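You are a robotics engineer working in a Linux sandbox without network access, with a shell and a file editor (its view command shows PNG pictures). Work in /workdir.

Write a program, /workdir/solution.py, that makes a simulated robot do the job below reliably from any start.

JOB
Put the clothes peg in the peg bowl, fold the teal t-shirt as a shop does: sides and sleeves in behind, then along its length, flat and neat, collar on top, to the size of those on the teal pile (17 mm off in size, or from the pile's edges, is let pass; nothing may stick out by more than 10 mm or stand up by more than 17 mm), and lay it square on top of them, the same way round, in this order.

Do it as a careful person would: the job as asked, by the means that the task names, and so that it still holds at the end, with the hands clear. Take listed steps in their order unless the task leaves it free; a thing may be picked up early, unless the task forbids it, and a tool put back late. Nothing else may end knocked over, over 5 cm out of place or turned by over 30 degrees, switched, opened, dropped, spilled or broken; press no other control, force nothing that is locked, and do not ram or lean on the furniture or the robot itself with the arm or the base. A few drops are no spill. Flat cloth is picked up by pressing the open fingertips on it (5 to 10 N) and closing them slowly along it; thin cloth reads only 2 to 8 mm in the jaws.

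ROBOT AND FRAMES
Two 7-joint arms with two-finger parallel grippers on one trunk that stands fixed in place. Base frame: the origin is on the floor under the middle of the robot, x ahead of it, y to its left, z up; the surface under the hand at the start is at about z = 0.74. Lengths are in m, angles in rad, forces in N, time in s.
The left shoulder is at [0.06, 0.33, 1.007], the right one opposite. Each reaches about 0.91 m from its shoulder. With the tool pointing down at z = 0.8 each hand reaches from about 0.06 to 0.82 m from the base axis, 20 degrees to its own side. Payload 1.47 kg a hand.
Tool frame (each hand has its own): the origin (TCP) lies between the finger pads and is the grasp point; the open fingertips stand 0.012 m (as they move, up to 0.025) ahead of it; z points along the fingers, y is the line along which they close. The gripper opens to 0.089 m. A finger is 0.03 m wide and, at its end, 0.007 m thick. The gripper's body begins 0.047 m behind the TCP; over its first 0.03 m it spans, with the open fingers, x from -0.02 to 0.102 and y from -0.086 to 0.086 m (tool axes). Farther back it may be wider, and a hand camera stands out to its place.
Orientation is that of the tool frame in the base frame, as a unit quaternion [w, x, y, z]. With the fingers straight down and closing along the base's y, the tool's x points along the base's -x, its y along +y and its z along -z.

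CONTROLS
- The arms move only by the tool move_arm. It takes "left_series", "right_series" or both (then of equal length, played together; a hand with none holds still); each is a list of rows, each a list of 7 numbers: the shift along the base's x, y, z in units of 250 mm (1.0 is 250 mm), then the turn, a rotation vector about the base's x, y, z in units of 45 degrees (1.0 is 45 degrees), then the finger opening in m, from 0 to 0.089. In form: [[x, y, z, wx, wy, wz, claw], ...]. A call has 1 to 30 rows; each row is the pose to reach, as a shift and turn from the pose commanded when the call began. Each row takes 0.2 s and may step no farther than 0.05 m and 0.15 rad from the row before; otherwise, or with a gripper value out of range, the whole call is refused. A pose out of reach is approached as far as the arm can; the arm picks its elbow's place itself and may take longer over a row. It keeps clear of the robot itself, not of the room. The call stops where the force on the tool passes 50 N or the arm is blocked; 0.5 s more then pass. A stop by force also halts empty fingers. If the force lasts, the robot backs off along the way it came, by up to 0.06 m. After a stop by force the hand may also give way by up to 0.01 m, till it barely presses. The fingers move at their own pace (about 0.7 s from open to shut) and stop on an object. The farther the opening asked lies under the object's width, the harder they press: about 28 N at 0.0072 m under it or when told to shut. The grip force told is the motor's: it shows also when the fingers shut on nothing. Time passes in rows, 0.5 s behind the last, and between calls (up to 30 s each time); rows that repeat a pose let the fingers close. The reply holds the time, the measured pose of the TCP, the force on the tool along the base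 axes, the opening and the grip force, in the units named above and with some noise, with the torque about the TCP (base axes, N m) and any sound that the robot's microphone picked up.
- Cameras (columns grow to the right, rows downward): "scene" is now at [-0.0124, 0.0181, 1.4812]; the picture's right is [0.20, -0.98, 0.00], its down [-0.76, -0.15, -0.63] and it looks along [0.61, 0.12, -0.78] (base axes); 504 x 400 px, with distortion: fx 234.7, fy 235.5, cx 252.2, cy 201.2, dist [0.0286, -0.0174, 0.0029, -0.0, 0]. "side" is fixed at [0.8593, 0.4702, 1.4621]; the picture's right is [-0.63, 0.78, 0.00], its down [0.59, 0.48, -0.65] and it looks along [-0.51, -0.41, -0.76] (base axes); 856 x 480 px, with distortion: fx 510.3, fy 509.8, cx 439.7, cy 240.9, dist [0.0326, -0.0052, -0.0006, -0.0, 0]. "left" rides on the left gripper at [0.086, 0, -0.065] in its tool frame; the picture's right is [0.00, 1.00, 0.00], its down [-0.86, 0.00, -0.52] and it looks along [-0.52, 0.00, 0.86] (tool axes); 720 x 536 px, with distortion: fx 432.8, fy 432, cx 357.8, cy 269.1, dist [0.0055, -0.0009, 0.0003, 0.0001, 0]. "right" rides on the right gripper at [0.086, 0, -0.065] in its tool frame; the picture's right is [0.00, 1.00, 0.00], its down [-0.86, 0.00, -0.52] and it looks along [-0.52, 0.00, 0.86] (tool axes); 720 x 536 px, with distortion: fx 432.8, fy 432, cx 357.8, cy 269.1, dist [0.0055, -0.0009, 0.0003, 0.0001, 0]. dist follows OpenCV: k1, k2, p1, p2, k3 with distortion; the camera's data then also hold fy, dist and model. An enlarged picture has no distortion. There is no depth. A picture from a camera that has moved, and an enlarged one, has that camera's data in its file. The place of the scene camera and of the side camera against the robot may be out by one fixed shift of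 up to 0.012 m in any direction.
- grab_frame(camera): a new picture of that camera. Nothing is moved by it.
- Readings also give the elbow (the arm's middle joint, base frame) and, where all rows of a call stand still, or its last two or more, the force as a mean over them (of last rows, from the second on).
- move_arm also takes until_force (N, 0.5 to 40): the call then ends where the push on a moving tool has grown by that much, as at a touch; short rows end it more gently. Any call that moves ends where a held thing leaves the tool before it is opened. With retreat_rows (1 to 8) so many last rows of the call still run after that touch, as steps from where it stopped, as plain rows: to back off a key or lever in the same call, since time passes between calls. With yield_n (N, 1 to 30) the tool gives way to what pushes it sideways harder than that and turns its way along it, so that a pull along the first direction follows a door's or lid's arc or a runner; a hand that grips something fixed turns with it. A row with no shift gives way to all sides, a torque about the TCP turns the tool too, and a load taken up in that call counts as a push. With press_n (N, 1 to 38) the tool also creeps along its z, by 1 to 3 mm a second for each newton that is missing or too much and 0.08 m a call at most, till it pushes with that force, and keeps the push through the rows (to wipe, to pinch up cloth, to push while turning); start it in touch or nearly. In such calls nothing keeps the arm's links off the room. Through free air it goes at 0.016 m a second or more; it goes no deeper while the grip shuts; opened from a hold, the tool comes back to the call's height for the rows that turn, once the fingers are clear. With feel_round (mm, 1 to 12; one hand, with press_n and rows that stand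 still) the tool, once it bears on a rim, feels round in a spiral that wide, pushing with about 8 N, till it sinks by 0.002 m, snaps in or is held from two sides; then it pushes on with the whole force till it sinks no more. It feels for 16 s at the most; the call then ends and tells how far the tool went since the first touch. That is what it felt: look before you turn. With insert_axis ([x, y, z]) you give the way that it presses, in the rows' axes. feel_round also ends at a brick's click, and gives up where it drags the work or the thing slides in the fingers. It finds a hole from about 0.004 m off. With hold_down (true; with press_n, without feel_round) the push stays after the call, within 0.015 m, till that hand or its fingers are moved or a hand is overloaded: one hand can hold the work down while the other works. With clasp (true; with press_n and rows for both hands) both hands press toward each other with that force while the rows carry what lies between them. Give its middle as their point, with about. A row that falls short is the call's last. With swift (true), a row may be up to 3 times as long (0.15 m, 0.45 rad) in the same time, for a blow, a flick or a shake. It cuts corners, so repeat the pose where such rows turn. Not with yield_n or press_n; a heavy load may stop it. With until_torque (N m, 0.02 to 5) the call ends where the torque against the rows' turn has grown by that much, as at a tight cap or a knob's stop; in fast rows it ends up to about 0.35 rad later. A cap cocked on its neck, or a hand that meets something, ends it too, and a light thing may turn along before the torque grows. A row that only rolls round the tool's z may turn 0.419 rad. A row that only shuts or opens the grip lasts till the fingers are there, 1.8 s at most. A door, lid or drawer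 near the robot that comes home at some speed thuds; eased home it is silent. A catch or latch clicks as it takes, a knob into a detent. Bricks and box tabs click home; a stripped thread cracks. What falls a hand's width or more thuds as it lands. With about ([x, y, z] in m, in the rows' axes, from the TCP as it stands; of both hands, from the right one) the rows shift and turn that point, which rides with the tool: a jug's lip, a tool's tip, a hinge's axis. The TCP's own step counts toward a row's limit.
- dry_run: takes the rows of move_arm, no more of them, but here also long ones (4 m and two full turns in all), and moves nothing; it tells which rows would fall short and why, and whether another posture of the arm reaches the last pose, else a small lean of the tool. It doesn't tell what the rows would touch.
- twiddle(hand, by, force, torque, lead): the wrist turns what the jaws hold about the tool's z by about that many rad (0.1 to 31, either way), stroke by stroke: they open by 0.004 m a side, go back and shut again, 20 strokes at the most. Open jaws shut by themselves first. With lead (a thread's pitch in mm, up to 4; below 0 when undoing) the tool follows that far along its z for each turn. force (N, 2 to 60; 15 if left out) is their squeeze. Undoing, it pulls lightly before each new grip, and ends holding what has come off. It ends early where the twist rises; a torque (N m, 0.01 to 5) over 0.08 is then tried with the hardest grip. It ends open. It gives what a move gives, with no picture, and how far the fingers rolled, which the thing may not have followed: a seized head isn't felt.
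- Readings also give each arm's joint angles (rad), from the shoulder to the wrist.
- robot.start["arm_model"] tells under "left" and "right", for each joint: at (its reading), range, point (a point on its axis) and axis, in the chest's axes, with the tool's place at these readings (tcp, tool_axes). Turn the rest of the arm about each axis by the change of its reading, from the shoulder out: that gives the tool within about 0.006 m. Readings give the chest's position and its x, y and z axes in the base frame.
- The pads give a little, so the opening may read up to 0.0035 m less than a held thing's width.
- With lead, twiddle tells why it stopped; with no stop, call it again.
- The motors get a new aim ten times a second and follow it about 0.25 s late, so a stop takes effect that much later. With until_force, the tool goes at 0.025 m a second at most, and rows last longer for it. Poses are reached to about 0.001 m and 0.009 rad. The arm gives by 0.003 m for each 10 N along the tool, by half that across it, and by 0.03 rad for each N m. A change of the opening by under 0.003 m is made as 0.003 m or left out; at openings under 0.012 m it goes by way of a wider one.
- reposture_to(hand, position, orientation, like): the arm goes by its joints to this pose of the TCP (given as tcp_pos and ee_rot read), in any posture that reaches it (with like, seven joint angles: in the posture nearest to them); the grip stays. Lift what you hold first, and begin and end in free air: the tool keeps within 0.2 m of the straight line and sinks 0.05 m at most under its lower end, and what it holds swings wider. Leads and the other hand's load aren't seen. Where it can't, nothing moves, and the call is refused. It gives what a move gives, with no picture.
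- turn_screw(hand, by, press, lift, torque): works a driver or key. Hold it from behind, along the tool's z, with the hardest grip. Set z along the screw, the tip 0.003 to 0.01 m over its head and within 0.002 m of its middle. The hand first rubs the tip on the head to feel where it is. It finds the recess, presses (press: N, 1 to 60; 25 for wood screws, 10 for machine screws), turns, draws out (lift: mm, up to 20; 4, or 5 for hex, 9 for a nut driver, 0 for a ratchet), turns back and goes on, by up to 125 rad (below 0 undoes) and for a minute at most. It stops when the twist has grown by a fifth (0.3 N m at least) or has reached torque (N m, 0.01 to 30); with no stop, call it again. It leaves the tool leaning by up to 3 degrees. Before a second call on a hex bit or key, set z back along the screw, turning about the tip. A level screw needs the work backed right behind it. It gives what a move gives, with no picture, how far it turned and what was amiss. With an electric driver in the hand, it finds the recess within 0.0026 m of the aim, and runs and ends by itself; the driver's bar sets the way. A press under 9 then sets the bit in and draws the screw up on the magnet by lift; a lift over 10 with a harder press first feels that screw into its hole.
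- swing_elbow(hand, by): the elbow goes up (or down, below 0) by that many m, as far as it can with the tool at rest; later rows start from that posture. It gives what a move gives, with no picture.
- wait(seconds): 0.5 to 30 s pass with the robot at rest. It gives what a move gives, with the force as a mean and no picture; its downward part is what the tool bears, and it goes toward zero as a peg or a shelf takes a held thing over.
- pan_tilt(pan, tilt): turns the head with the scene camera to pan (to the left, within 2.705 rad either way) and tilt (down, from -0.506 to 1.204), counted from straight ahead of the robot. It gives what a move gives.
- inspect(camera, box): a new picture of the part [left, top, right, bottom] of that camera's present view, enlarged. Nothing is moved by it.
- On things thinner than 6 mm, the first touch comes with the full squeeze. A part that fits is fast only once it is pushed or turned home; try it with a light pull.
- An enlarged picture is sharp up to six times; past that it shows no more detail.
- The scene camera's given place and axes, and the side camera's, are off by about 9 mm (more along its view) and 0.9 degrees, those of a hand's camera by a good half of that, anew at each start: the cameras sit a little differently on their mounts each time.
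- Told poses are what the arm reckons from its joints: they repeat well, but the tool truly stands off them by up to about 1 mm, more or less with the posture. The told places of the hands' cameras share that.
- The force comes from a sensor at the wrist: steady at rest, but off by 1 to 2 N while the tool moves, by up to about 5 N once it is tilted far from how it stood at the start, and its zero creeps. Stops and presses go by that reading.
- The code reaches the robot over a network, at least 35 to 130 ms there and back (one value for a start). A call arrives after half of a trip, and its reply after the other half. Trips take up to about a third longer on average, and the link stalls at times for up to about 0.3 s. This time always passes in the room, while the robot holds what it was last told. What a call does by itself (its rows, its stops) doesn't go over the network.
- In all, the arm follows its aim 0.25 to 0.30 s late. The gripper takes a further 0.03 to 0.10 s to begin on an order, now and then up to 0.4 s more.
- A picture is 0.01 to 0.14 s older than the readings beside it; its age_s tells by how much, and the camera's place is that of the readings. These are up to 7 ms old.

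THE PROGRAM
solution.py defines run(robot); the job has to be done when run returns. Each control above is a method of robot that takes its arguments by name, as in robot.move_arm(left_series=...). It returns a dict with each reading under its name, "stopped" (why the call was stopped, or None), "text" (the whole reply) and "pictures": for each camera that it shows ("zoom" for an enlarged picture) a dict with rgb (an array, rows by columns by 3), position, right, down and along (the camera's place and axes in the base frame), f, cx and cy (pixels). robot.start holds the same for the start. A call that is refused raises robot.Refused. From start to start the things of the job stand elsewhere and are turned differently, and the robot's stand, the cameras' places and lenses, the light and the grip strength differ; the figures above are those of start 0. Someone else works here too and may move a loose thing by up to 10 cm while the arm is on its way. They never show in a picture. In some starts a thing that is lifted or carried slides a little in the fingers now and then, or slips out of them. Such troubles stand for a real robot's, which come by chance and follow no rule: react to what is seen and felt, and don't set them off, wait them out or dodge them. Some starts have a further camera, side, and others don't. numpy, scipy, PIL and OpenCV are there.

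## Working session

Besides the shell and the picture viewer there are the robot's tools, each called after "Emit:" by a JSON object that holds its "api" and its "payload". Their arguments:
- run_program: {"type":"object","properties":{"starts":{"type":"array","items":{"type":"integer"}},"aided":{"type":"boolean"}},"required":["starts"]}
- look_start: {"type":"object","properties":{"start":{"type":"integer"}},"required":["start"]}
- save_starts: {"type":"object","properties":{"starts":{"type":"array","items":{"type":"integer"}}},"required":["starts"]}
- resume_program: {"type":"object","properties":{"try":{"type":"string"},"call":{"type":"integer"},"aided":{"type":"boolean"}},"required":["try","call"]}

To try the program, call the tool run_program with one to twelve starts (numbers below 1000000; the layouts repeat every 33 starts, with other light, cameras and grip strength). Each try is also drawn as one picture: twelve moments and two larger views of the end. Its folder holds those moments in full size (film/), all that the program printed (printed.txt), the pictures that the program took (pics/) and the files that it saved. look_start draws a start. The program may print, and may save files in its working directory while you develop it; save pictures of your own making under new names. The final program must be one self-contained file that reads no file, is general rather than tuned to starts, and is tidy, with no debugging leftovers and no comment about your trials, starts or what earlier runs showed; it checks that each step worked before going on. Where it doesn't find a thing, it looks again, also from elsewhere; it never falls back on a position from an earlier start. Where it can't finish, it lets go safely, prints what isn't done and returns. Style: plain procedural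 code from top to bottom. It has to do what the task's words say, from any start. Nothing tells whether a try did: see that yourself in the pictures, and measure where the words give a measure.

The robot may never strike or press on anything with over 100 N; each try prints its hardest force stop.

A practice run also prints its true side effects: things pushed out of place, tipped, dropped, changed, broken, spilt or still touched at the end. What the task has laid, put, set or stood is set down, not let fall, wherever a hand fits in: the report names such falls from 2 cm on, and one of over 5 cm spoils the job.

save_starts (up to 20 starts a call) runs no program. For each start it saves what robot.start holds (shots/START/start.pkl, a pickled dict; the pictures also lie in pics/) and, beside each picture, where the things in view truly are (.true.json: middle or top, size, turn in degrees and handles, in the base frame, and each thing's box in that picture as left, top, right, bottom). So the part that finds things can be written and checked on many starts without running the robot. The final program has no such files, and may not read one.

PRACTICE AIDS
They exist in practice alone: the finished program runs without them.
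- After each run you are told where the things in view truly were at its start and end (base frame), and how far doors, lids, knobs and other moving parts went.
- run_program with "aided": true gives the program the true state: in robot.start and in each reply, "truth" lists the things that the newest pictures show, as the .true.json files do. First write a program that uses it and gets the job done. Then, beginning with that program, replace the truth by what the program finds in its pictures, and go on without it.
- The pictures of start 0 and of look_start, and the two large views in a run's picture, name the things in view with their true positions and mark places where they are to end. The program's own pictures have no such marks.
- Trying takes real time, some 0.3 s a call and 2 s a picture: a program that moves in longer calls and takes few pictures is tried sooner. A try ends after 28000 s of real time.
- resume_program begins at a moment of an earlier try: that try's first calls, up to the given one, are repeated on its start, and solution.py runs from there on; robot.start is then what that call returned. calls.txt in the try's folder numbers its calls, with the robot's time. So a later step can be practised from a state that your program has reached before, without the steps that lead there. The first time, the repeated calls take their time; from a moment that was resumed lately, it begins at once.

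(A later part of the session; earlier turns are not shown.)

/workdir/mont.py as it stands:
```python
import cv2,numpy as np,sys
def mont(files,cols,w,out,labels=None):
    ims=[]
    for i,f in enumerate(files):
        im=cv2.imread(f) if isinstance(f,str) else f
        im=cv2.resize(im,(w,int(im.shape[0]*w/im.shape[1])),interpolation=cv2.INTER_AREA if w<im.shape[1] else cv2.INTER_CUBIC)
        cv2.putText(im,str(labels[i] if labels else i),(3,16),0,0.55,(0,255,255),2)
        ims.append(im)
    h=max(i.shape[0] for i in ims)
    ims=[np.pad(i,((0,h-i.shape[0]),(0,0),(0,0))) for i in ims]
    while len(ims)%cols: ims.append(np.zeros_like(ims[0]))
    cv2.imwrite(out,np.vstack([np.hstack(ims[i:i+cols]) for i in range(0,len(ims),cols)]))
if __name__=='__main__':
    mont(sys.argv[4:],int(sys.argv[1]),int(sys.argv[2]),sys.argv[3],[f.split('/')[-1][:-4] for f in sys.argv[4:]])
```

```bash
cd /workdir; cat src/f_unfold.py src/g_fold.py
```

```text
# ---------------------------------------------------------------- spreading the shirt

def find_shirt():
    """Look for the shirt wherever it lies, and map it from above."""
    for _ in range(3):
        middle = rough_shirt()
        shirt = see_shirt("left" if distance("left", middle) < 0.8 else nearer_hand(middle), middle)
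        if shirt is not None:
            return shirt
    raise Unfinished("the shirt was not found")


def face_of(shirt, frame):
    """1 for a spread shirt that shows the print on its chest, -1 for one that lies on its face."""
    chest = outside(box([*to_world(frame, [0.18, 0]), frame[2]], [0.14, 0.2]), shirt.xy) < 0
    return 1 if opened(shirt.white & chest & ~grown(~shirt.cloth, 6), 1).sum() * shirt.cell ** 2 > 0.0004 else -1


def take_tips(shirt, tips, along=False):
    """Pinch a tip of the shirt with each hand; with along, the jaws close along the edge between the two.

    Gives each hand's yaw as counted from the direction in which the pair faces.
    """
    facing, yaws = heading_of(tips["left"] - tips["right"]) - 90, {}
    order = sorted(HANDS, key=lambda hand: -tips[hand][0])
    clear_way(order[0])
    for hand in order:
        tip, inward = tips[hand], inward_at(shirt, tips[hand], 0.035)
        yaws[hand] = wrap(bearing(hand, tip) - facing, 180) if distance(hand, tip) > 0.7 else 0
        yaw = facing + yaws[hand]
        for bite in (0.02, 0.028):
            if along:
                pinch(hand, tip + 0.011 * np.cos(np.radians(inward - yaw)) * toward(yaw), yaw - 90 * SIDE[hand], bite,
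                      turn=down(yaw))
            else:
                pinch_tip(hand, tip, inward, bite, 0.01)
            if holds(hand):
                break
            let_go({hand: inward + 180})
        need_hold(hand)
    return yaws


def pull_taut(frame, spans, turns, hang):
    """Draw the hands apart till the cloth between them pulls; gives the span at which it just does."""
    pulls = []
    for span in spans:
        move(pair_ways(frame, span, hang, turns))
        pulls.append((force_on("right") - force_on("left"))[:2] @ toward(frame[2] + 90))
        if pulls[-1] > np.median(pulls[:-1] or pulls) + 1.3:
            return span - 0.005
    return spans[-1]


def lay_down(place, spans, depth, turns=None, drag=0.0):
    """Hang the shirt from both hands, lay it toward the robot and let go, the hands either side of a place."""
    hang = [(0.6 * depth, depth + 0.05, 20)]
    move({hand: [reaching(hand, tip_of(hand), 0.2, turn_of(hand))] for hand in HANDS})
    move(pair_ways(place, spans[0], [(0.5 * depth, 0.8 * depth, 10)] + hang, turns))
    need_hold(*HANDS)
    span = pull_taut(place, spans, turns, hang)
    move(pair_ways(place, span, [(depth + drag - 0.01, depth + 0.03, 30)], turns), step=0.03)
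    command("wait", seconds=0.6)
    hung(place)
    path = [(depth + 0.8 * drag - 0.025, depth - 0.01, 30), (0.8 * depth + 0.3 * drag, 0.82 * depth, 30),
            (0.49 * depth, 0.47 * depth, 30), (0.10, 0.08, 35), (0.04, 0.025, 35), (0, 0.008, 35)]
    move(pair_ways(place, span, path, turns), step=0.035)
    need_hold(*HANDS)
    let_go({hand: place[2] + 140 * SIDE[hand] for hand in HANDS})


def lay_place(footprint, half, depth, pinches, headings):
    """Where to lay the shirt down, given the places at which the hands are to pinch it next."""
    reaches = [(hand, along, SIDE[hand] * half, easy) for hand in HANDS for along, easy in ((0, 0.68), (depth, 0.83))]
    return best_place(footprint, reaches + [(*point, 0.68) for point in pinches], headings)


def flat_place():
    sleeves = [(along, side * across, 0.0) for side in (1, -1) for along, across in ((0.33, 0.22), (0.24, 0.195), (0.39, 0.2))]
    return lay_place(oblong(0, 0.44, 0.16, 0.018) + sleeves, 0.145, 0.45, [], np.arange(-40, 41, 5))


def string_out(shirt, heading):
    """Lift the heap by the tip that lies toward a heading, and trail it along the table; gives that lane."""
    tip = extreme(shirt.outline, heading)
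    hand = "left" if distance("left", tip) < 0.84 else nearer_hand(tip)
    clear_way(hand)
    pinch_tip(hand, tip, inward_at(shirt, tip), 0.022, 0.012)
    need_hold(hand)
    reaches = [("left", 0, 0, 0.6), (hand, 0, 0, 0.72), (hand, 0.48, 0, 0.7), ("right", 0.48, 0, 0.6)]
    lane = best_place(oblong(-0.02, 0.4, 0.09, 0.02) + oblong(0.4, 0.5, 0.03, 0.04), reaches, np.arange(-135, -44, 15))
    move({hand: [pose(tip_of(hand) + 0.1 * UP), reaching(hand, shirt.points.mean(0), 0.35),
                 reaching(hand, shirt.points.mean(0), 0.55), reaching(hand, to_world(lane, [-0.03, 0]), 0.56)]})
    need_hold(hand)
    move({hand: [reaching(hand, to_world(lane, [along, 0]), height)
                 for along, height in ((-0.01, 0.5), (0.1, 0.39), (0.3, 0.18), (0.43, 0.05), (0.48, 0.012))]}, step=0.035)
    let_go({hand: lane[2]})
    return lane


def lay_by_ends(shirt, tips):
    """Lay the shirt down by two far ends; where these are its sleeves, its hem comes to lie free at the far side."""
    take_tips(shirt, tips)
    place = lay_place(oblong(0.03, 0.31, 0.165, 0.025) + oblong(0.01, 0.08, 0.25, 0.01), 0.22, 0.32,
                      [(hand, 0.3, 0.15 * SIDE[hand]) for hand in HANDS], np.arange(-50, 51, 10))
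    lay_down(place, np.arange(0.36, 0.53, 0.015), 0.32)
    return place


def lay_by_side(shirt, tips, side):
    """Lay the shirt down by a sleeve and the corner of the hem below it; side tells on which side the sleeve is."""
    take_tips(shirt, tips)
    hand = HANDS[side < 0]
    place = lay_place(oblong(0, 0.34, 0.2, 0.02) + [(0.3, -0.25 * side, 0.03)], 0.165, 0.4,
                      [(hand, 0, -0.165 * side), (other(hand), 0.3, -0.24 * side)], -side * np.arange(5, 46, 5))
    lay_down(place, np.arange(0.25, 0.4, 0.015), 0.4)


def lay_by_hem(shirt, tips, place):
    yaws = take_tips(shirt, tips, along=True)
    lay_down(place, np.arange(0.24, 0.315, 0.01), 0.45, {hand: down(place[2] + yaws[hand]) for hand in HANDS}, DRAG)


def useful_pair(shirt, frame, face):
    """Two tips of a spread shirt that the hands reach uncrossed and that bring it nearest to lying on its face."""
    hem, sleeve = {}, {}
    for hand in HANDS:
        side = -face * SIDE[hand]
        hem[hand] = extreme(shirt.outline, frame[2] + 135 * side, to_world(frame, [0, 0.155 * side]), 0.08)
        sleeve[hand] = extreme(shirt.outline, frame[2] + 85 * side, to_world(frame, [0.33, 0.24 * side]), 0.1)
    for name, left, right in (("hem", hem, hem), ("left side", sleeve, hem), ("right side", hem, sleeve)):
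        tips = {"left": left["left"], "right": right["right"]}
        if abs(wrap(heading_of(tips["left"] - tips["right"]) - 90)) < 78 \
                and all(distance(hand, tips[hand]) < 0.86 for hand in HANDS):
            return name, tips
    return None, None


def spread_shirt():
    """Work on the shirt till it lies flat on its face, hem toward the robot; gives its map and frame."""
    place, lane, ends, lays, heaps = flat_place(), None, None, 0, 0
    for _ in range(7):
        shirt = find_shirt()
        frame, misfit = fit_shirt(shirt)
        face = face_of(shirt, frame)
        pair, tips = useful_pair(shirt, frame, face) if misfit < 0.036 else (None, None)
        note("spread", frame, misfit, face, pair, lays)
        if lays >= LAYS and misfit < 0.003 * lays and face < 0 and abs(wrap(frame[2] - place[2])) < 15:
            return shirt, true_axis(shirt, frame)
        strung, laid, lane, ends = lane, ends, None, None
        lays = lays + 1 if pair == "hem" else 0
        try:
            if strung is not None:
                ends = lay_by_ends(shirt, {hand: extreme(shirt.outline, strung[2] + 90 + 90 * SIDE[hand]) for hand in HANDS})
            elif pair == "hem":
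                lay_by_hem(shirt, tips, place)
            elif pair is not None:
                lay_by_side(shirt, tips, 1 if pair == "left side" else -1)
            elif laid is not None:
                deep = extreme(shirt.outline, laid[2])
                side = 1 if to_frame(laid, deep)[1] > 0 else -1
                end = extreme(shirt.outline, laid[2] + 110 * side)
                lay_by_side(shirt, dict(zip(HANDS, (end, deep)[::side])), -side)
            else:
                lane, heaps = string_out(shirt, -40 + 137 * heaps), heaps + 1
        except Slipped:
            lays = 0
            set_down(place)
    raise Unfinished("the shirt could not be spread flat")


def set_down(place):
    """Lower whatever cloth the hands still hold onto free table, and let go."""
    for hand in HANDS:
        if not holds(hand):
            move({hand: [reaching(hand, tip_of(hand), max(tip_of(hand)[2] - TABLE_Z, 0.12), turn_of(hand), OPEN)]})
            park(hand)
    holders = [hand for hand in HANDS if holds(hand)]
    if holders:
        if max(tip_of(hand)[2] for hand in holders) > TABLE_Z + 0.06:
            for along, height in ((0.3, 0.5), (0.25, 0.3), (0.08, 0.03)):
                ways = pair_ways(place, 0.2, [(along, height, 0)])
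                move({hand: ways[hand] for hand in holders})
        let_go({hand: place[2] + 140 * SIDE[hand] for hand in holders})


# ---------------------------------------------------------------- folding

def fold_over(hand, edge, goal):
    """Pinch an edge of the cloth, carry it over in an arc and set it down at a goal."""
    way = heading_of(goal - edge)
    if not pinch(hand, edge, way, 0.02):
        let_go({hand: way + 180})
        return False
    start, turn = tip_of(hand)[:2], turn_of(hand)
    arc = []
    for part in np.arange(1, 7) / 6:
        tip = at(start + (goal - start) * (part + (1 - np.cos(np.pi * part)) / 2) / 2,
                 0.35 * length(goal - start) * np.sin(np.pi * part) + 0.022 * part)
        arc.append(pose(tip, leaned(hand, tip, swing(way, -35 * part) * down(easy_yaw(hand, edge, way + 90)))))
    move({hand: arc}, step=0.03)
    let_go({hand: way}, 0.026)
    return True


def draw_flap(hand, edge, way, by):
    """Take a folded flap lightly by its free edge, without the layers under it, and draw it farther in."""
    if pinch(hand, edge, way + 180, 0.018, press=1.5, height=0.003):
        tip, ahead = tip_of(hand), np.append(toward(way), 0)
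        move({hand: [pose(tip + part * by * ahead + rise * UP) for part, rise in ((0.15, 0.02), (0.6, 0.03), (1, 0.012))]},
             step=0.02)
    let_go({hand: way}, 0.026)


def see_in_frame(frame):
    """The shirt's outline in a frame of its own, from the hand that gets over it best."""
    middle = to_world(frame, [0.22, 0])
    hand = nearer_hand(middle)
    clear_way(hand)
    shirt = see_shirt(hand, middle, None, 0.5, 0.008)
    if shirt is None:
        raise Slipped
    return to_frame(frame, shirt.outline)


def fold_side(frame, flat, side):
    """Fold one sleeve and side in, then draw in the hem's end till the fold runs straight."""
    inward = frame[2] - 90 * side
    sleeve = flat[(flat[:, 0] > 0.24) & (flat[:, 0] < SLEEVE_TOP)]
    tip = extreme(sleeve, 90 * side)
    edge, goal = to_world(frame, [tip, [tip[0] + SHIFT, side * (2 * HALF_WIDTH + 0.003) - tip[1]]])
    for _ in range(3):
        hand = nearer_hand(edge, goal)
        clear_way(hand)
        if fold_over(hand, edge, goal):
            break
    spread, free = edge_at(flat, side, 0.04), None
    for _ in range(3):
        outline = see_in_frame(frame)
        note("side", side, tip, np.array([edge_at(outline, side, along) for along in (0.03, 0.1, 0.17, 0.24, 0.31, 0.38)]))
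        now = edge_at(outline, side, 0.04)
        if now < HEM_HALF_WIDTH + 0.009:
            break
        if now > spread - 0.01:
            edge, goal = to_world(frame, [[HEM_AT, side * now], [HEM_AT, side * (2 * HEM_HALF_WIDTH + 0.012 - now)]])
            hand = nearer_hand(edge, goal)
            clear_way(hand)
            fold_over(hand, edge, goal)
        else:
            edge = to_world(frame, [HEM_AT, side * (2 * now - spread + 0.004)])
            hand = nearer_hand(edge)
            clear_way(hand)
            draw_flap(hand, edge, inward, 2 * (now - HEM_HALF_WIDTH))


def measure(expected, level=0.012):
    """The folded shirt on the table as a box, headed like the box that is expected."""
    hand = nearer_hand(expected.frame[:2])
    clear_way(hand)
    shirt = see_shirt(hand, expected.frame[:2], None, 0.28 + expected.size[0] / 2, level)
    if shirt is None:
        raise Slipped
    found = square_up(shirt.outline, expected.frame[2])
    found.fill = len(shirt.points) * shirt.cell ** 2 / found.size.prod()
    note("box", found.frame, found.size, found.fill)
    return found


def slide(start, goal, height=0.0):
    """Rest the open fingers on the middle of the folded shirt, and shift and turn it from one frame to another."""
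    hand = nearer_hand(start[:2], goal[:2])
    clear_way(hand)
    angle = 1.06 * (goal[2] - start[2])
    yaw = bearing(hand, goal) - angle / 2
    turn = leaned(hand, at(max(start, goal, key=lambda frame: distance(hand, frame)), height + 0.02), down(yaw))
    travel(hand, at(start, height + 0.13), turn)
    move({hand: [pose(at(start, height + 0.05), turn, 0.085)]})
    move({hand: [pose(at(start, height - 0.01))]}, step=0.01, until_force=2.5)
    tip = at(goal, tip_of(hand)[2] - TABLE_Z)
    move({hand: [pose(tip)] + [pose(tip, leaned(hand, tip, down(yaw + angle * part))) for part in (0.5, 1)]}, step=0.012)
    move({hand: [pose(tip + 0.07 * UP, leaned(hand, tip + 0.07 * UP, turn_of(hand)))]})


def bring_to(folded, goal, slides):
    """Slide the folded shirt to a frame on the table; gives its box there."""
    for _ in range(slides):
        if length(goal[:2] - folded.frame[:2]) < 0.025 and abs(goal[2] - folded.frame[2]) < 12:
            break
        slide(folded.frame, goal)
        folded = measure(box(goal, folded.size))
    return folded


def side_by_side(heading, across=None):
    """Turns for two hands that work close together: jaws closing along a heading, wrists leaning apart.

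    Their cameras face outward, but for a hand that reaches far across and so has to lean low.
    """
    return {hand: down(heading - 90 * SIDE[hand], 28) if hand == across else down(heading + 90 * SIDE[hand], -15)
            for hand in HANDS}


def pinch_both(frame, span, inward, turns, **grip):
    """Pinch an end of the folded shirt with both hands, either side of a frame's origin."""
    clear_way("right")
    for hand in HANDS[::-1]:
        pinch(hand, to_world(frame, [0, SIDE[hand] * span / 2]), inward, press=7, turn=turns[hand], **grip)
        need_hold(hand)


def fold_length(strip):
    """Carry the hem over to the collar with both hands; gives the packet's box, headed toward the collar."""
    half, span = strip.size[0] / 2, 0.1
    reaches = [(hand, along, SIDE[hand] * 0.05, easy) for hand in HANDS for along, easy in ((-half, 0.66), (half - 0.04, 0.76))]
    strip = bring_to(strip, best_place(oblong(-half, half, 0.1, 0.02), reaches, [strip.frame[2]], strip.frame), 1)
    hem = np.array([*to_world(strip.frame, [-strip.size[0] / 2, 0]), strip.frame[2]])
    end = strip.size[0] - SHORT
    far = max(HANDS, key=lambda hand: distance(hand, to_world(hem, [end, 0])))
    turns = side_by_side(hem[2], far if distance(far, to_world(hem, [end, 0.05 * SIDE[far]])) > 0.76 else None)
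    pinch_both(hem, span, hem[2], turns, bite=0.028, width=0.05, height=0.012)
    arc = [(0.02 + (end - 0.02) * (part + (1 - np.cos(np.pi * part)) / 2) / 2,
            0.275 * end * np.sin(np.pi * part) + 0.035 * part, -20 * part) for part in np.arange(1, 9) / 8]
    move(pair_ways(hem, span, arc, turns), step=0.03)
    need_hold(*HANDS)
    let_go({hand: hem[2] for hand in HANDS}, 0.035)
    return measure(box([*to_world(hem, [0.75 * strip.size[0], 0]), hem[2]], [0.22, 0.18]), 0.018)


def fold_shirt(shirt, frame):
    flat = to_frame(frame, shirt.outline)
    for side in (-1, 1):
        fold_side(frame, flat, side)
    return fold_length(measure(box([*to_world(frame, [0.22, 0]), frame[2]], [0.44, 0.18])))


# ---------------------------------------------------------------- onto the pile

def turn_round(packet):
    """Slide the packet to where both hands reach it, and turn it till its collar points at the robot."""
    ring = [(*(0.15 * toward(heading)), 0.005) for heading in range(0, 360, 20)]
    reaches = [(hand, 0.1, SIDE[hand] * 0.06, 0.64) for hand in HANDS]
    place = best_place(ring, reaches, np.arange(-30, 31, 10), packet.frame)
    return bring_to(packet, place + [0, 0, 180 if packet.frame[2] > place[2] else -180], 3)


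def lay_on_pile(packet):
    """Lift the packet by its fold with both hands and lay it over, face up, on the pile."""
    span = 0.124
    fold = np.array([*to_world(packet.frame, [-packet.size[0] / 2, 0]), wrap(packet.frame[2] + 180)])
    pinch_both(fold, span, packet.frame[2], side_by_side(fold[2]), bite=BITE, width=0.055, height=0.03)
    move(pair_ways(fold, span, [(-0.03, 0.06, 0), (-0.1, 0.18, 0), (-0.16, 0.31, 0)], side_by_side(fold[2])), step=0.03)
    need_hold(*HANDS)
    near = np.array([*to_world(ME.pile.frame, [-ME.pile.size[0] / 2, 0]), ME.pile.frame[2]])
    turns = side_by_side(near[2])
    move(pair_ways(near, span, [(0.225, PILE_HEIGHT + 0.27, 0)], turns), step=0.03)
    need_hold(*HANDS)
    command("wait", seconds=0.6)
    path = [(0.225, 0.225, 0), (0.185, 0.19, 10), (0.115, 0.14, 20), (0.055, 0.08, 30), (0.02, 0.035, 35), (0.005, 0.018, 35)]
    move(pair_ways(near, span, [(along, PILE_HEIGHT + height, tilt) for along, height, tilt in path], turns), step=0.025)
    let_go({hand: near[2] + 180 for hand in HANDS}, 0.035)
```

```bash
cd /workdir; cat dev/dbg.py dev/x7.py dev/b.sh off.py t6.py sees.py fin.py
```

```text
# ---- DEV
import os, re, builtins, time, pickle
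RUN = int(re.findall(r'runs/(\d+)_', os.getcwd())[0]) if 'runs/' in os.getcwd() else 0
START = int(re.findall(r'start(\d+)', os.getcwd())[0]) if 'start' in os.getcwd() else 0
T0 = time.time(); TR = {}
def log(*a):
    if 'runs' not in os.getcwd(): return builtins.print(*a)
    with open('log.txt', 'a') as f: builtins.print(*[np.round(x, 3).tolist() if isinstance(x, np.ndarray) else (round(x, 4) if isinstance(x, float) else x) for x in a], file=f)
def say(tag='', hs=HANDS):
    r = ME.now
    ex = [l[:110] for l in r['text'].split('\n') if not l.startswith(('time', 'left_', 'right_', 'chest', 'head', 'taken')) and 'joints allow' not in l]
    log(f"[{time.time()-T0:.0f}s sim {r['time']:.1f}] {tag}", ' | '.join(f"{h[0]} {np.round(tip_of(h),3).tolist()} F{np.round(force_on(h),1).tolist()} w{jaws(h)}" for h in hs), ex or '')
def picture(camera):
    r = ME.robot.grab_frame(camera=camera)
    for t in r.get('truth') or []: TR[t['name'] + ('' if t['name'] != 'folded teal t-shirt' or t['centre'][2] > 0.76 else ' low')] = t
    return remounted(camera, r['pictures'][camera], ME.mount.get(camera, np.zeros(6)))
def tshirt(tag=''):
    t = TR.get('teal t-shirt')
    if t: log('   T', tag, t['own_corners'], t['neck'], t['lies_open'], t['top_z'])
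    return t
_command = command
def command(name, **a):
    try: r = _command(name, **a)
    except ME.robot.Refused as e:
        log('REFUSED', name, str(e)[:300]); raise
    if name in ('move_arm', 'reposture_to') and ('out of reach' in r['text'] or (r['stopped'] and 'until_force' not in a)): say('!! ' + name+' '+str(r['stopped'])[:60])
    return r
def save(): pickle.dump(dict(table=ME.table,pile=ME.pile,bowl=ME.bowl,mount=ME.mount,wood=ME.wood),open('lay.pkl','wb'))
def mark(tag):
    log(f'MARK {tag} t={ME.now["time"]:.1f} real={time.time()-T0:.0f}', *(f"{h[0]}{np.round(tip_of(h),3).tolist()} w{jaws(h)}" for h in HANDS)); tshirt()
def keep(tag,chart=None):
    pass
_see=see_shirt
NSEE=[0]
def see_shirt(hand,near,*a,**k):
    global LASTV
    c=_see(hand,near,*a,**k); NSEE[0]+=1
    if c is not None:
        m=(c.points.max(0)+c.points.min(0))/2; r=max(0.2,np.ptp(c.points,axis=0).max()/2+0.04); px=420; res=2*r/px; s=-np.arange(-r,r,res)[:px]
        X,Y=np.meshgrid(m[0]+s,m[1]+s,indexing='ij'); uv=project(LASTV,np.stack([X,Y,np.full_like(X,0.744)],-1)).astype(np.float32)
        im=cv2.remap(LASTV.rgb[...,::-1].copy(),uv,None,cv2.INTER_CUBIC); im=(255*(im/255.)**(1/1.3)).astype(np.uint8)
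        f=lambda p:(int(round((m[1]+r-p[1])/res)),int(round((m[0]+r-p[0])/res)))
        for p in c.outline[::6]: im[min(max(f(p)[1],0),px-1),min(max(f(p)[0],0),px-1)]=(0,255,255)
        for x in np.arange(np.ceil((m[0]-r)/.1)*.1,m[0]+r,.1):
            cv2.putText(im,f'{x:.1f}',(0,f((x,0))[1]+4),0,0.4,(0,0,160),1)
            for y in np.arange(np.ceil((m[1]-r)/.1)*.1,m[1]+r,.1): cv2.circle(im,f((x,y)),1,(0,0,255),-1)
        for y in np.arange(np.ceil((m[1]-r)/.1)*.1,m[1]+r,.1): cv2.putText(im,f'{y:.1f}',(f((0,y))[0]-10,px-4),0,0.4,(0,0,160),1)
        t=TR.get('teal t-shirt')
        if t:
            for k,p in enumerate(t['own_corners']+[t['neck']]): cv2.putText(im,'ABbaN'[k],f(p),0,0.45,(255,255,255),1); cv2.circle(im,f(p),1,(255,255,255),-1)
        SEE[:]=[im,f,f'see{NSEE[0]:02d}.jpg']; cv2.imwrite(SEE[2],im)
    return c
SEE=[]
_look=look
def look(*a,**k):
    global LASTV
    LASTV=_look(*a,**k); return LASTV
_pinch=pinch
def pinch(hand,edge,inward,*a,**k):
    ok=_pinch(hand,edge,inward,*a,**k); log('  pinch',hand[0],np.round(edge,3),round(inward),'->',np.round(tip_of(hand),3),'F',force_on(hand)[2],'w',jaws(hand))
    if SEE: im,f,n=SEE; cv2.arrowedLine(im,f(edge-0.02*toward(inward)),f(edge),(0,200,0) if ok else (0,0,255),1,tipLength=0.4); cv2.imwrite(n,im)
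    return ok
def hung(place): pass
def note(*a): log(f'  [{ME.now["time"]:.0f}]',*a)
def traced(name):
    f=globals()[name]
    def g(*a,**k):
        try: r=f(*a,**k)
        except Slipped: log('SLIPPED in',name,*(f"{h[0]}{np.round(tip_of(h),3).tolist()} w{jaws(h)}" for h in HANDS)); raise
        log(f'{name} t={ME.now["time"]:.1f} real={time.time()-T0:.0f}', r if isinstance(r,(float,np.ndarray,bool,np.bool_)) else '')
        return r
    globals()[name]=g
for _n in 'pull_taut best_place string_out lay_by_ends lay_by_side lay_by_hem spread_shirt fold_side fold_length turn_round lay_on_pile'.split(): traced(_n)
def zoom(cam,c,r,h=0.0,name=None):
    v=picture(cam)
    uv=project(v,np.array([[c[0]+a,c[1]+b,TABLE_Z+h] for a in(-r,r) for b in(-r,r)])); H,W=v.rgb.shape[:2]
    z=ME.robot.inspect(camera=cam,box=[int(max(0,uv[:,0].min())),int(max(0,uv[:,1].min())),int(min(W,uv[:,0].max())),int(min(H,uv[:,1].max()))])
    im=z['pictures']['zoom']['rgb'][...,::-1]; NSEE[0]+=1; cv2.imwrite(f'see{NSEE[0]:02d}.jpg',cv2.resize(im,None,fx=500/im.shape[1],fy=500/im.shape[1],interpolation=cv2.INTER_AREA))

def guarded(f):
    import traceback
    def run(robot):
        try: f(robot)
        except Exception: log('CRASH',traceback.format_exc()[-700:])
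    return run
def finish():
    h=nearer_hand(ME.pile.frame[:2]); clear_way(h); look(h,ME.pile.frame[:2],None,0.42); park(h); zoom('scene',ME.pile.frame[:2],0.15,0.05); mark('end'); log('pile',ME.pile.frame,ME.pile.size)
    pickle.dump(dict(pile=ME.pile),open('end.pkl','wb'))
V=START//33
DRAG=(0,0.04,0)[V%3]; LAYS=(1,1,2)[V%3]; SHIFT=(0.015,0.0,0.015)[V%3]; SLEEVE_TOP=(0.4,0.31,0.31)[V%3]; HEM_AT=(0.03,0.05,0.07)[V%3]; SHORT=(0.01,0.01,0.02)[V%3]; BITE=(0.032,0.032,0.024)[V%3]
@guarded
def run(robot):
    begin(robot); survey(); stow_peg(); save(); mark('peg')
    shirt,frame=spread_shirt(); tshirt()
    packet=turn_round(fold_shirt(shirt,frame)); tshirt()
    lay_on_pile(packet); finish()
#!/bin/bash
# b.sh exp.py : src/*.py + dbg + experiment -> solution.py
cd /workdir; cat src/*.py dev/dbg.py "$@" > solution.py; python3 -m py_compile solution.py
"""offline helpers: from off import *"""
import glob,json,sys,pickle,os
for _f in sorted(glob.glob('/workdir/src/*.py')): exec(compile(open(_f).read(),_f,'exec'))
from mont import mont
def load(f,err=None):
    p=json.load(open(f[:-4]+'.json')); p={k:(np.array(v) if isinstance(v,list) else v) for k,v in p.items()}
    p['rgb']=cv2.imread(f)[...,::-1].copy()
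    return remounted(f[:-4].split('_')[-1],p,np.zeros(6) if err is None else np.array(err))
def rect(view,c,r,px=500,h=0.0,gain=1.3,grid=0.05):
    res=2*r/px; s=-np.arange(-r,r,res)[:px]
    X,Y=np.meshgrid(c[0]+s,c[1]+s,indexing='ij')
    uv=project(view,np.stack([X,Y,np.full_like(X,0.74+h)],-1)).astype(np.float32)
    im=cv2.remap(view.rgb[...,::-1].copy(),uv,None,cv2.INTER_CUBIC); im=(255*(im/255.)**(1/gain)).astype(np.uint8)
    f=lambda p:(int(round((c[1]+r-p[1])/res)),int(round((c[0]+r-p[0])/res)))
    if grid:
        for x in np.arange(np.ceil((c[0]-r)/grid)*grid,c[0]+r,grid):
            cv2.putText(im,f'{x:.2f}',(0,f((x,0))[1]+4),0,0.35,(0,0,160),1)
            for y in np.arange(np.ceil((c[1]-r)/grid)*grid,c[1]+r,grid): cv2.circle(im,f((x,y)),1,(0,0,255),-1)
        for y in np.arange(np.ceil((c[1]-r)/grid)*grid,c[1]+r,grid): cv2.putText(im,f'{y:.2f}'.replace('0.','.'),(f((0,y))[0]-10,px-4),0,0.35,(0,0,160),1)
    return im,f
def poly(im,f,pts,col=(0,255,255),closed_=True): cv2.polylines(im,[np.array([f(p) for p in pts],np.int32)],closed_,col,1,cv2.LINE_AA)
def dbox(im,f,b,col=(0,255,255)): poly(im,f,to_world(b.frame,np.array([[1,1],[1,-1],[-1,-1],[-1,1]])*b.size/2),col)
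def true_of(s):
    th={}
    for f in glob.glob(f'/workdir/shots/{s%33}/pics/*.true.json')+glob.glob(f'/workdir/shots/{s%33+33}/pics/*.true.json'):
        for t in json.load(open(f))['things']: th[t['name']+(' low' if t['name'].startswith('folded') and t['centre'][2]<0.76 else '')]=t
    return th
from off import *
import time
def note(*a): print(*a)
ims=[]
for s,k in ((0,11),(4,8),(10,9),(17,10),(3,5),(7,8)):
    d=f'runs/047_start{s}'; lay=pickle.load(open(d+'/lay.pkl','rb')); ME.pile=lay['pile']; ME.wood=lay['wood']; ME.table=lay['table']; ME.bowl=lay['bowl']
    print(s,flat_place())
print(leaned('right',at([0.35,0.36],0.008),swing(-20,35)*down(-20)).apply(UP))
t=time.time(); print(leaned('right',at([0.8,0.1],0.035),side_by_side(-14,'right')['right']).apply(UP),time.time()-t)
v=load('runs/023_start58/pics/099_left.png'); ME.pile=box([0,-1,0],[.1,.1]); near=v.place[:2]; ch=plan_view(v,near,0.6,0.0015,0.004); ch.cloth=shirt_in(ch,near); ch.outline=border(ch,ch.cloth); ch.points=ch.xy[ch.cloth]
fr,m=fit_shirt(ch); print(fr,true_axis(ch,fr),face_of(ch,fr),useful_pair(ch,fr,-1))
"""sees.py run px cols [pattern] [starts] : montage of the see*.jpg of a batch"""
import sys,glob,re
from mont import mont
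run,px,cols=sys.argv[1],int(sys.argv[2]),int(sys.argv[3]); sel=sys.argv[4] if len(sys.argv)>4 else ':'
fs=[]
for r in run.split(','):
  for d in sorted(glob.glob(f'runs/{r}_start*'),key=lambda d:int(d.split('start')[1])):
    if len(sys.argv)>5 and d.split('start')[1] not in sys.argv[5].split(','): continue
    a=sorted(glob.glob(d+'/see*.jpg'))
    fs+=eval(f'a[{sel}]') if ':' in sel else [a[int(i)] for i in sel.split(',') if -len(a)<=int(i)<len(a)]
mont(fs,cols,px,'v/a.png',[f.split('start')[1].replace('/see',':')[:-4] for f in fs])
"""fin.py run px cols [starts]: last hand picture in the pile's frame"""
from off import *
ims=[]; px=int(sys.argv[2])
for d in sorted(glob.glob(f'runs/{sys.argv[1]}_start*'),key=lambda d:int(d.split('start')[1])):
    s=d.split('start')[1]
    if len(sys.argv)>4 and s not in sys.argv[4].split(','): continue
    lay=pickle.load(open(d+'/lay.pkl','rb')); P=lay['pile']
    try: P=pickle.load(open(d+'/end.pkl','rb'))['pile']
    except Exception: pass
    fs=sorted(glob.glob(d+'/pics/*_left.png')+glob.glob(d+'/pics/*_right.png'))
    v=min((load(f,lay['mount'].get(f[:-4].split('_')[-1])) for f in fs[-1:]),key=lambda v:length(v.place[:2]-P.frame[:2]))
    g=np.linspace(0.16,-0.16,px); U,V=np.meshgrid(g,g,indexing='ij')
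    uv=project(v,np.dstack([to_world(P.frame,np.stack([U,V],-1)),np.full(U.shape,0.797)])).astype(np.float32)
    im=cv2.remap(v.rgb[...,::-1].copy(),uv,None,cv2.INTER_CUBIC); im=np.uint8(255*(im/255.)**(1/1.3))
    f=lambda u,w:(int(round((0.16-w)/0.32*px)),int(round((0.16-u)/0.32*px)))
    for m,c in((0,(0,255,255)),(0.017,(0,0,255))):
        a,b=0.111+m,0.091+m
        for su in(1,-1):
            for sv in(1,-1): cv2.polylines(im,[np.array([f(su*(a-0.02),sv*b),f(su*a,sv*b),f(su*a,sv*(b-0.02))])],False,c,1)
    cv2.putText(im,s,(3,18),0,0.6,(0,255,255),2); ims.append(im)
c=int(sys.argv[3]); ims+=[ims[0]*0]*(-len(ims)%c)
cv2.imwrite('v/a.png',np.vstack([np.hstack(ims[i:i+c]) for i in range(0,len(ims),c)]))
```

```bash
cd /workdir; echo 'def note(*a): print(*a)' >> off.py; timeout 300 python3 t6.py; dev/b.sh dev/x7.py
```

```text
0 [  0.46   0.31 -15.  ]
4 [  0.39   0.4  -20.  ]
10 [  0.42   0.31 -15.  ]
17 [  0.39   0.44 -25.  ]
3 [  0.36   0.47 -20.  ]
7 [  0.36   0.45 -15.  ]
[ 0.33221551  0.07620043 -0.94012039]
[ 0.44111634  0.54427201 -0.71357155] 0.0025634765625
neck [0.43815616 0.001     ] 0.0015782200490089152 1.1132245170231168
[0.34841373 0.12731874 0.89202568] [0.35170117 0.11991646 2.0052502 ] -1 ('hem', {'left': array([0.36045, 0.2637 ]), 'right': array([ 0.3532  , -0.035675])})
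```

Emit:
{"api": "run_program", "payload": {"starts": [4,37,70,0,33,66,17,50,83], "aided": true}}

```text
start 4: the program ran to its end; ended at 403 s after 234 calls; force stops 0; side effects: none; picture: runs/048_start4/film.png
truly, at the start (base frame, m): clothes peg middle [0.471, 0.173, 0.746], turned -159.0 degrees; peg bowl middle [0.399, -0.182, 0.763], turned -86.0 degrees; teal t-shirt middle [0.593, 0.288, 0.766], its own corners (two of the hem, then the upper outer ends) [[0.611, 0.282, 0.741], [0.574, 0.338, 0.741], [0.551, 0.373, 0.745], [0.662, 0.217, 0.741]], the middle of its top edge [0.587, 0.402, 0.741], 24% lying open; folded teal t-shirt middle [0.628, -0.036, 0.771], turned -83.0 degrees; folded teal t-shirt middle [0.64, -0.027, 0.75], turned -86.0 degrees
truly, at the end (base frame, m): clothes peg middle [0.396, -0.178, 0.752], turned 123.0 degrees; peg bowl middle [0.399, -0.182, 0.763], turned -86.0 degrees; teal t-shirt middle [0.591, 0.341, 0.75], its own corners (two of the hem, then the upper outer ends) [[0.353, 0.322, 0.742], [0.433, 0.485, 0.743], [0.754, 0.454, 0.746], [0.629, 0.273, 0.741]], the middle of its top edge [0.752, 0.265, 0.742], 76% lying open; folded teal t-shirt middle [0.628, -0.036, 0.771], turned -83.0 degrees; folded teal t-shirt middle [0.64, -0.027, 0.75], turned -86.0 degrees

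start 37: the program ran to its end; ended at 426 s after 260 calls; force stops 0; side effects: none; picture: runs/048_start37/film.png
truly, at the start (base frame, m): clothes peg middle [0.471, 0.173, 0.746], turned -159.0 degrees; peg bowl middle [0.399, -0.182, 0.763], turned -86.0 degrees; teal t-shirt middle [0.593, 0.288, 0.766], its own corners (two of the hem, then the upper outer ends) [[0.611, 0.282, 0.741], [0.574, 0.338, 0.741], [0.551, 0.373, 0.745], [0.662, 0.217, 0.741]], the middle of its top edge [0.587, 0.402, 0.741], 24% lying open; folded teal t-shirt middle [0.628, -0.036, 0.771], turned -83.0 degrees; folded teal t-shirt middle [0.64, -0.027, 0.75], turned -86.0 degrees
truly, at the end (base frame, m): clothes peg middle [0.395, -0.178, 0.752], turned 123.0 degrees; peg bowl middle [0.399, -0.182, 0.763], turned -86.0 degrees; teal t-shirt middle [0.471, 0.2, 0.748], its own corners (two of the hem, then the upper outer ends) [[0.337, 0.436, 0.747], [0.622, 0.362, 0.742], [0.602, 0.066, 0.768], [0.55, 0.16, 0.755]], the middle of its top edge [0.377, 0.018, 0.752], 59% lying open; folded teal t-shirt middle [0.628, -0.037, 0.771], turned -83.0 degrees; folded teal t-shirt middle [0.639, -0.028, 0.75], turned -85.0 degrees

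start 70: the program ran to its end; ended at 418 s after 235 calls; force stops 0; side effects: none; picture: runs/048_start70/film.png
truly, at the start (base frame, m): clothes peg middle [0.471, 0.173, 0.746], turned -159.0 degrees; peg bowl middle [0.399, -0.183, 0.763], turned -86.0 degrees; teal t-shirt middle [0.593, 0.287, 0.766], its own corners (two of the hem, then the upper outer ends) [[0.611, 0.281, 0.741], [0.574, 0.337, 0.741], [0.551, 0.372, 0.745], [0.662, 0.217, 0.741]], the middle of its top edge [0.587, 0.402, 0.741], 24% lying open; folded teal t-shirt middle [0.628, -0.036, 0.771], turned -83.0 degrees; folded teal t-shirt middle [0.64, -0.027, 0.75], turned -86.0 degrees
truly, at the end (base frame, m): clothes peg middle [0.398, -0.179, 0.752], turned 123.0 degrees; peg bowl middle [0.399, -0.183, 0.763], turned -86.0 degrees; teal t-shirt middle [0.579, 0.334, 0.747], its own corners (two of the hem, then the upper outer ends) [[0.333, 0.282, 0.742], [0.429, 0.538, 0.746], [0.701, 0.45, 0.741], [0.612, 0.166, 0.741]], the middle of its top edge [0.762, 0.273, 0.742], 85% lying open

start 0: the program ran to its end; ended at 402 s after 227 calls; force stops 0; side effects: none; picture: runs/048_start0/film.png
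truly, at the start (base frame, m): clothes peg middle [0.443, 0.144, 0.746], turned 89.0 degrees; peg bowl middle [0.478, -0.068, 0.763], turned 86.0 degrees; teal t-shirt middle [0.709, 0.25, 0.766], its own corners (two of the hem, then the upper outer ends) [[0.725, 0.241, 0.741], [0.7, 0.303, 0.741], [0.684, 0.342, 0.745], [0.763, 0.167, 0.741]], the middle of its top edge [0.726, 0.364, 0.741], 24% lying open; folded teal t-shirt middle [0.713, -0.104, 0.771], turned -70.0 degrees; folded teal t-shirt middle [0.721, -0.095, 0.75], turned -72.0 degrees
truly, at the end (base frame, m): clothes peg middle [0.477, -0.066, 0.752], turned 136.0 degrees; peg bowl middle [0.478, -0.068, 0.763], turned 86.0 degrees; teal t-shirt middle [0.655, 0.244, 0.745], its own corners (two of the hem, then the upper outer ends) [[0.427, 0.16, 0.748], [0.489, 0.454, 0.749], [0.778, 0.398, 0.746], [0.72, 0.083, 0.741]], the middle of its top edge [0.836, 0.185, 0.742], 89% lying open

start 33: the program ran to its end; ended at 388 s after 227 calls; force stops 0; side effects: none; picture: runs/048_start33/film.png
truly, at the start (base frame, m): clothes peg middle [0.443, 0.144, 0.746], turned 89.0 degrees; peg bowl middle [0.478, -0.068, 0.763], turned 86.0 degrees; teal t-shirt middle [0.709, 0.25, 0.766], its own corners (two of the hem, then the upper outer ends) [[0.725, 0.241, 0.741], [0.7, 0.303, 0.741], [0.684, 0.342, 0.745], [0.763, 0.168, 0.741]], the middle of its top edge [0.726, 0.364, 0.741], 24% lying open; folded teal t-shirt middle [0.713, -0.103, 0.771], turned -70.0 degrees; folded teal t-shirt middle [0.721, -0.094, 0.75], turned -72.0 degrees
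truly, at the end (base frame, m): clothes peg middle [0.484, -0.076, 0.752], turned 152.0 degrees; peg bowl middle [0.49, -0.082, 0.763], turned 100.0 degrees; teal t-shirt middle [0.524, 0.264, 0.748], its own corners (two of the hem, then the upper outer ends) [[0.589, 0.129, 0.742], [0.401, 0.012, 0.752], [0.654, 0.213, 0.747], [0.651, 0.426, 0.751]], the middle of its top edge [0.534, 0.435, 0.746], 55% lying open; folded teal t-shirt middle [0.713, -0.103, 0.771], turned -70.0 degrees; folded teal t-shirt middle [0.721, -0.094, 0.75], turned -72.0 degrees

start 66: the program ran to its end; ended at 400 s after 224 calls; force stops 0; side effects: none; picture: runs/048_start66/film.png
truly, at the start (base frame, m): clothes peg middle [0.443, 0.144, 0.746], turned 89.0 degrees; peg bowl middle [0.478, -0.068, 0.763], turned 86.0 degrees; teal t-shirt middle [0.709, 0.25, 0.766], its own corners (two of the hem, then the upper outer ends) [[0.725, 0.241, 0.741], [0.7, 0.303, 0.741], [0.684, 0.342, 0.745], [0.763, 0.167, 0.741]], the middle of its top edge [0.726, 0.364, 0.741], 24% lying open
truly, at the end (base frame, m): clothes peg middle [0.471, -0.083, 0.752], turned 147.0 degrees; peg bowl middle [0.475, -0.089, 0.763], turned 97.0 degrees; teal t-shirt middle [0.706, 0.291, 0.746], its own corners (two of the hem, then the upper outer ends) [[0.572, 0.506, 0.76], [0.438, 0.233, 0.75], [0.718, 0.052, 0.747], [0.9, 0.421, 0.75]], the middle of its top edge [0.881, 0.23, 0.742], 89% lying open

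start 17: the program ran to its end; ended at 417 s after 249 calls; force stops 0; side effects: none; picture: runs/048_start17/film.png
truly, at the start (base frame, m): clothes peg middle [0.338, 0.175, 0.746], turned -139.0 degrees; peg bowl middle [0.344, -0.081, 0.763], turned -94.0 degrees; teal t-shirt middle [0.571, 0.261, 0.766], its own corners (two of the hem, then the upper outer ends) [[0.587, 0.251, 0.741], [0.565, 0.314, 0.741], [0.551, 0.354, 0.745], [0.62, 0.175, 0.741]], the middle of its top edge [0.594, 0.373, 0.741], 23% lying open; folded teal t-shirt middle [0.625, -0.022, 0.771], turned -103.0 degrees; folded teal t-shirt middle [0.634, -0.023, 0.75], turned -106.0 degrees
truly, at the end (base frame, m): clothes peg middle [0.341, -0.084, 0.752], turned -139.0 degrees; peg bowl middle [0.344, -0.081, 0.763], turned -94.0 degrees; teal t-shirt middle [0.401, 0.237, 0.756], its own corners (two of the hem, then the upper outer ends) [[0.479, 0.398, 0.742], [0.277, 0.443, 0.751], [0.535, 0.276, 0.745], [0.444, 0.22, 0.771]], the middle of its top edge [0.411, 0.046, 0.742], 41% lying open; folded teal t-shirt middle [0.625, -0.022, 0.771], turned -103.0 degrees; folded teal t-shirt middle [0.634, -0.023, 0.75], turned -106.0 degrees

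start 50: the program ran to its end; ended at 408 s after 236 calls; force stops 0; side effects: none; picture: runs/048_start50/film.png
truly, at the start (base frame, m): clothes peg middle [0.338, 0.175, 0.746], turned -139.0 degrees; peg bowl middle [0.344, -0.081, 0.763], turned -94.0 degrees; teal t-shirt middle [0.571, 0.261, 0.766], its own corners (two of the hem, then the upper outer ends) [[0.587, 0.251, 0.741], [0.565, 0.314, 0.741], [0.551, 0.354, 0.745], [0.62, 0.175, 0.741]], the middle of its top edge [0.594, 0.373, 0.741], 23% lying open; folded teal t-shirt middle [0.625, -0.022, 0.771], turned -103.0 degrees; folded teal t-shirt middle [0.634, -0.023, 0.75], turned -106.0 degrees
truly, at the end (base frame, m): clothes peg middle [0.341, -0.082, 0.752], turned -139.0 degrees; peg bowl middle [0.344, -0.081, 0.763], turned -94.0 degrees; teal t-shirt middle [0.583, 0.368, 0.746], its own corners (two of the hem, then the upper outer ends) [[0.326, 0.316, 0.743], [0.439, 0.57, 0.753], [0.735, 0.471, 0.741], [0.601, 0.201, 0.741]], the middle of its top edge [0.761, 0.299, 0.742], 87% lying open

start 83: the program ran to its end; ended at 370 s after 202 calls; force stops 0; side effects: none; picture: runs/048_start83/film.png
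truly, at the start (base frame, m): clothes peg middle [0.338, 0.175, 0.746], turned -139.0 degrees; peg bowl middle [0.344, -0.081, 0.763], turned -94.0 degrees; teal t-shirt middle [0.571, 0.261, 0.766], its own corners (two of the hem, then the upper outer ends) [[0.587, 0.251, 0.741], [0.565, 0.314, 0.741], [0.551, 0.354, 0.745], [0.62, 0.175, 0.741]], the middle of its top edge [0.594, 0.373, 0.741], 23% lying open; folded teal t-shirt middle [0.625, -0.022, 0.771], turned -103.0 degrees; folded teal t-shirt middle [0.634, -0.023, 0.75], turned -106.0 degrees
truly, at the end (base frame, m): clothes peg middle [0.34, -0.082, 0.752], turned -138.0 degrees; peg bowl middle [0.344, -0.081, 0.763], turned -94.0 degrees; teal t-shirt middle [0.446, 0.271, 0.752], its own corners (two of the hem, then the upper outer ends) [[0.489, 0.505, 0.746], [0.515, 0.343, 0.742], [0.365, 0.145, 0.741], [0.375, 0.377, 0.741]], the middle of its top edge [0.364, 0.154, 0.742], 45% lying open; folded teal t-shirt middle [0.625, -0.022, 0.771], turned -103.0 degrees; folded teal t-shirt middle [0.634, -0.023, 0.75], turned -106.0 degrees; tool pack middle [0.41, -0.875, 0.752], turned -2.0 degrees
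```

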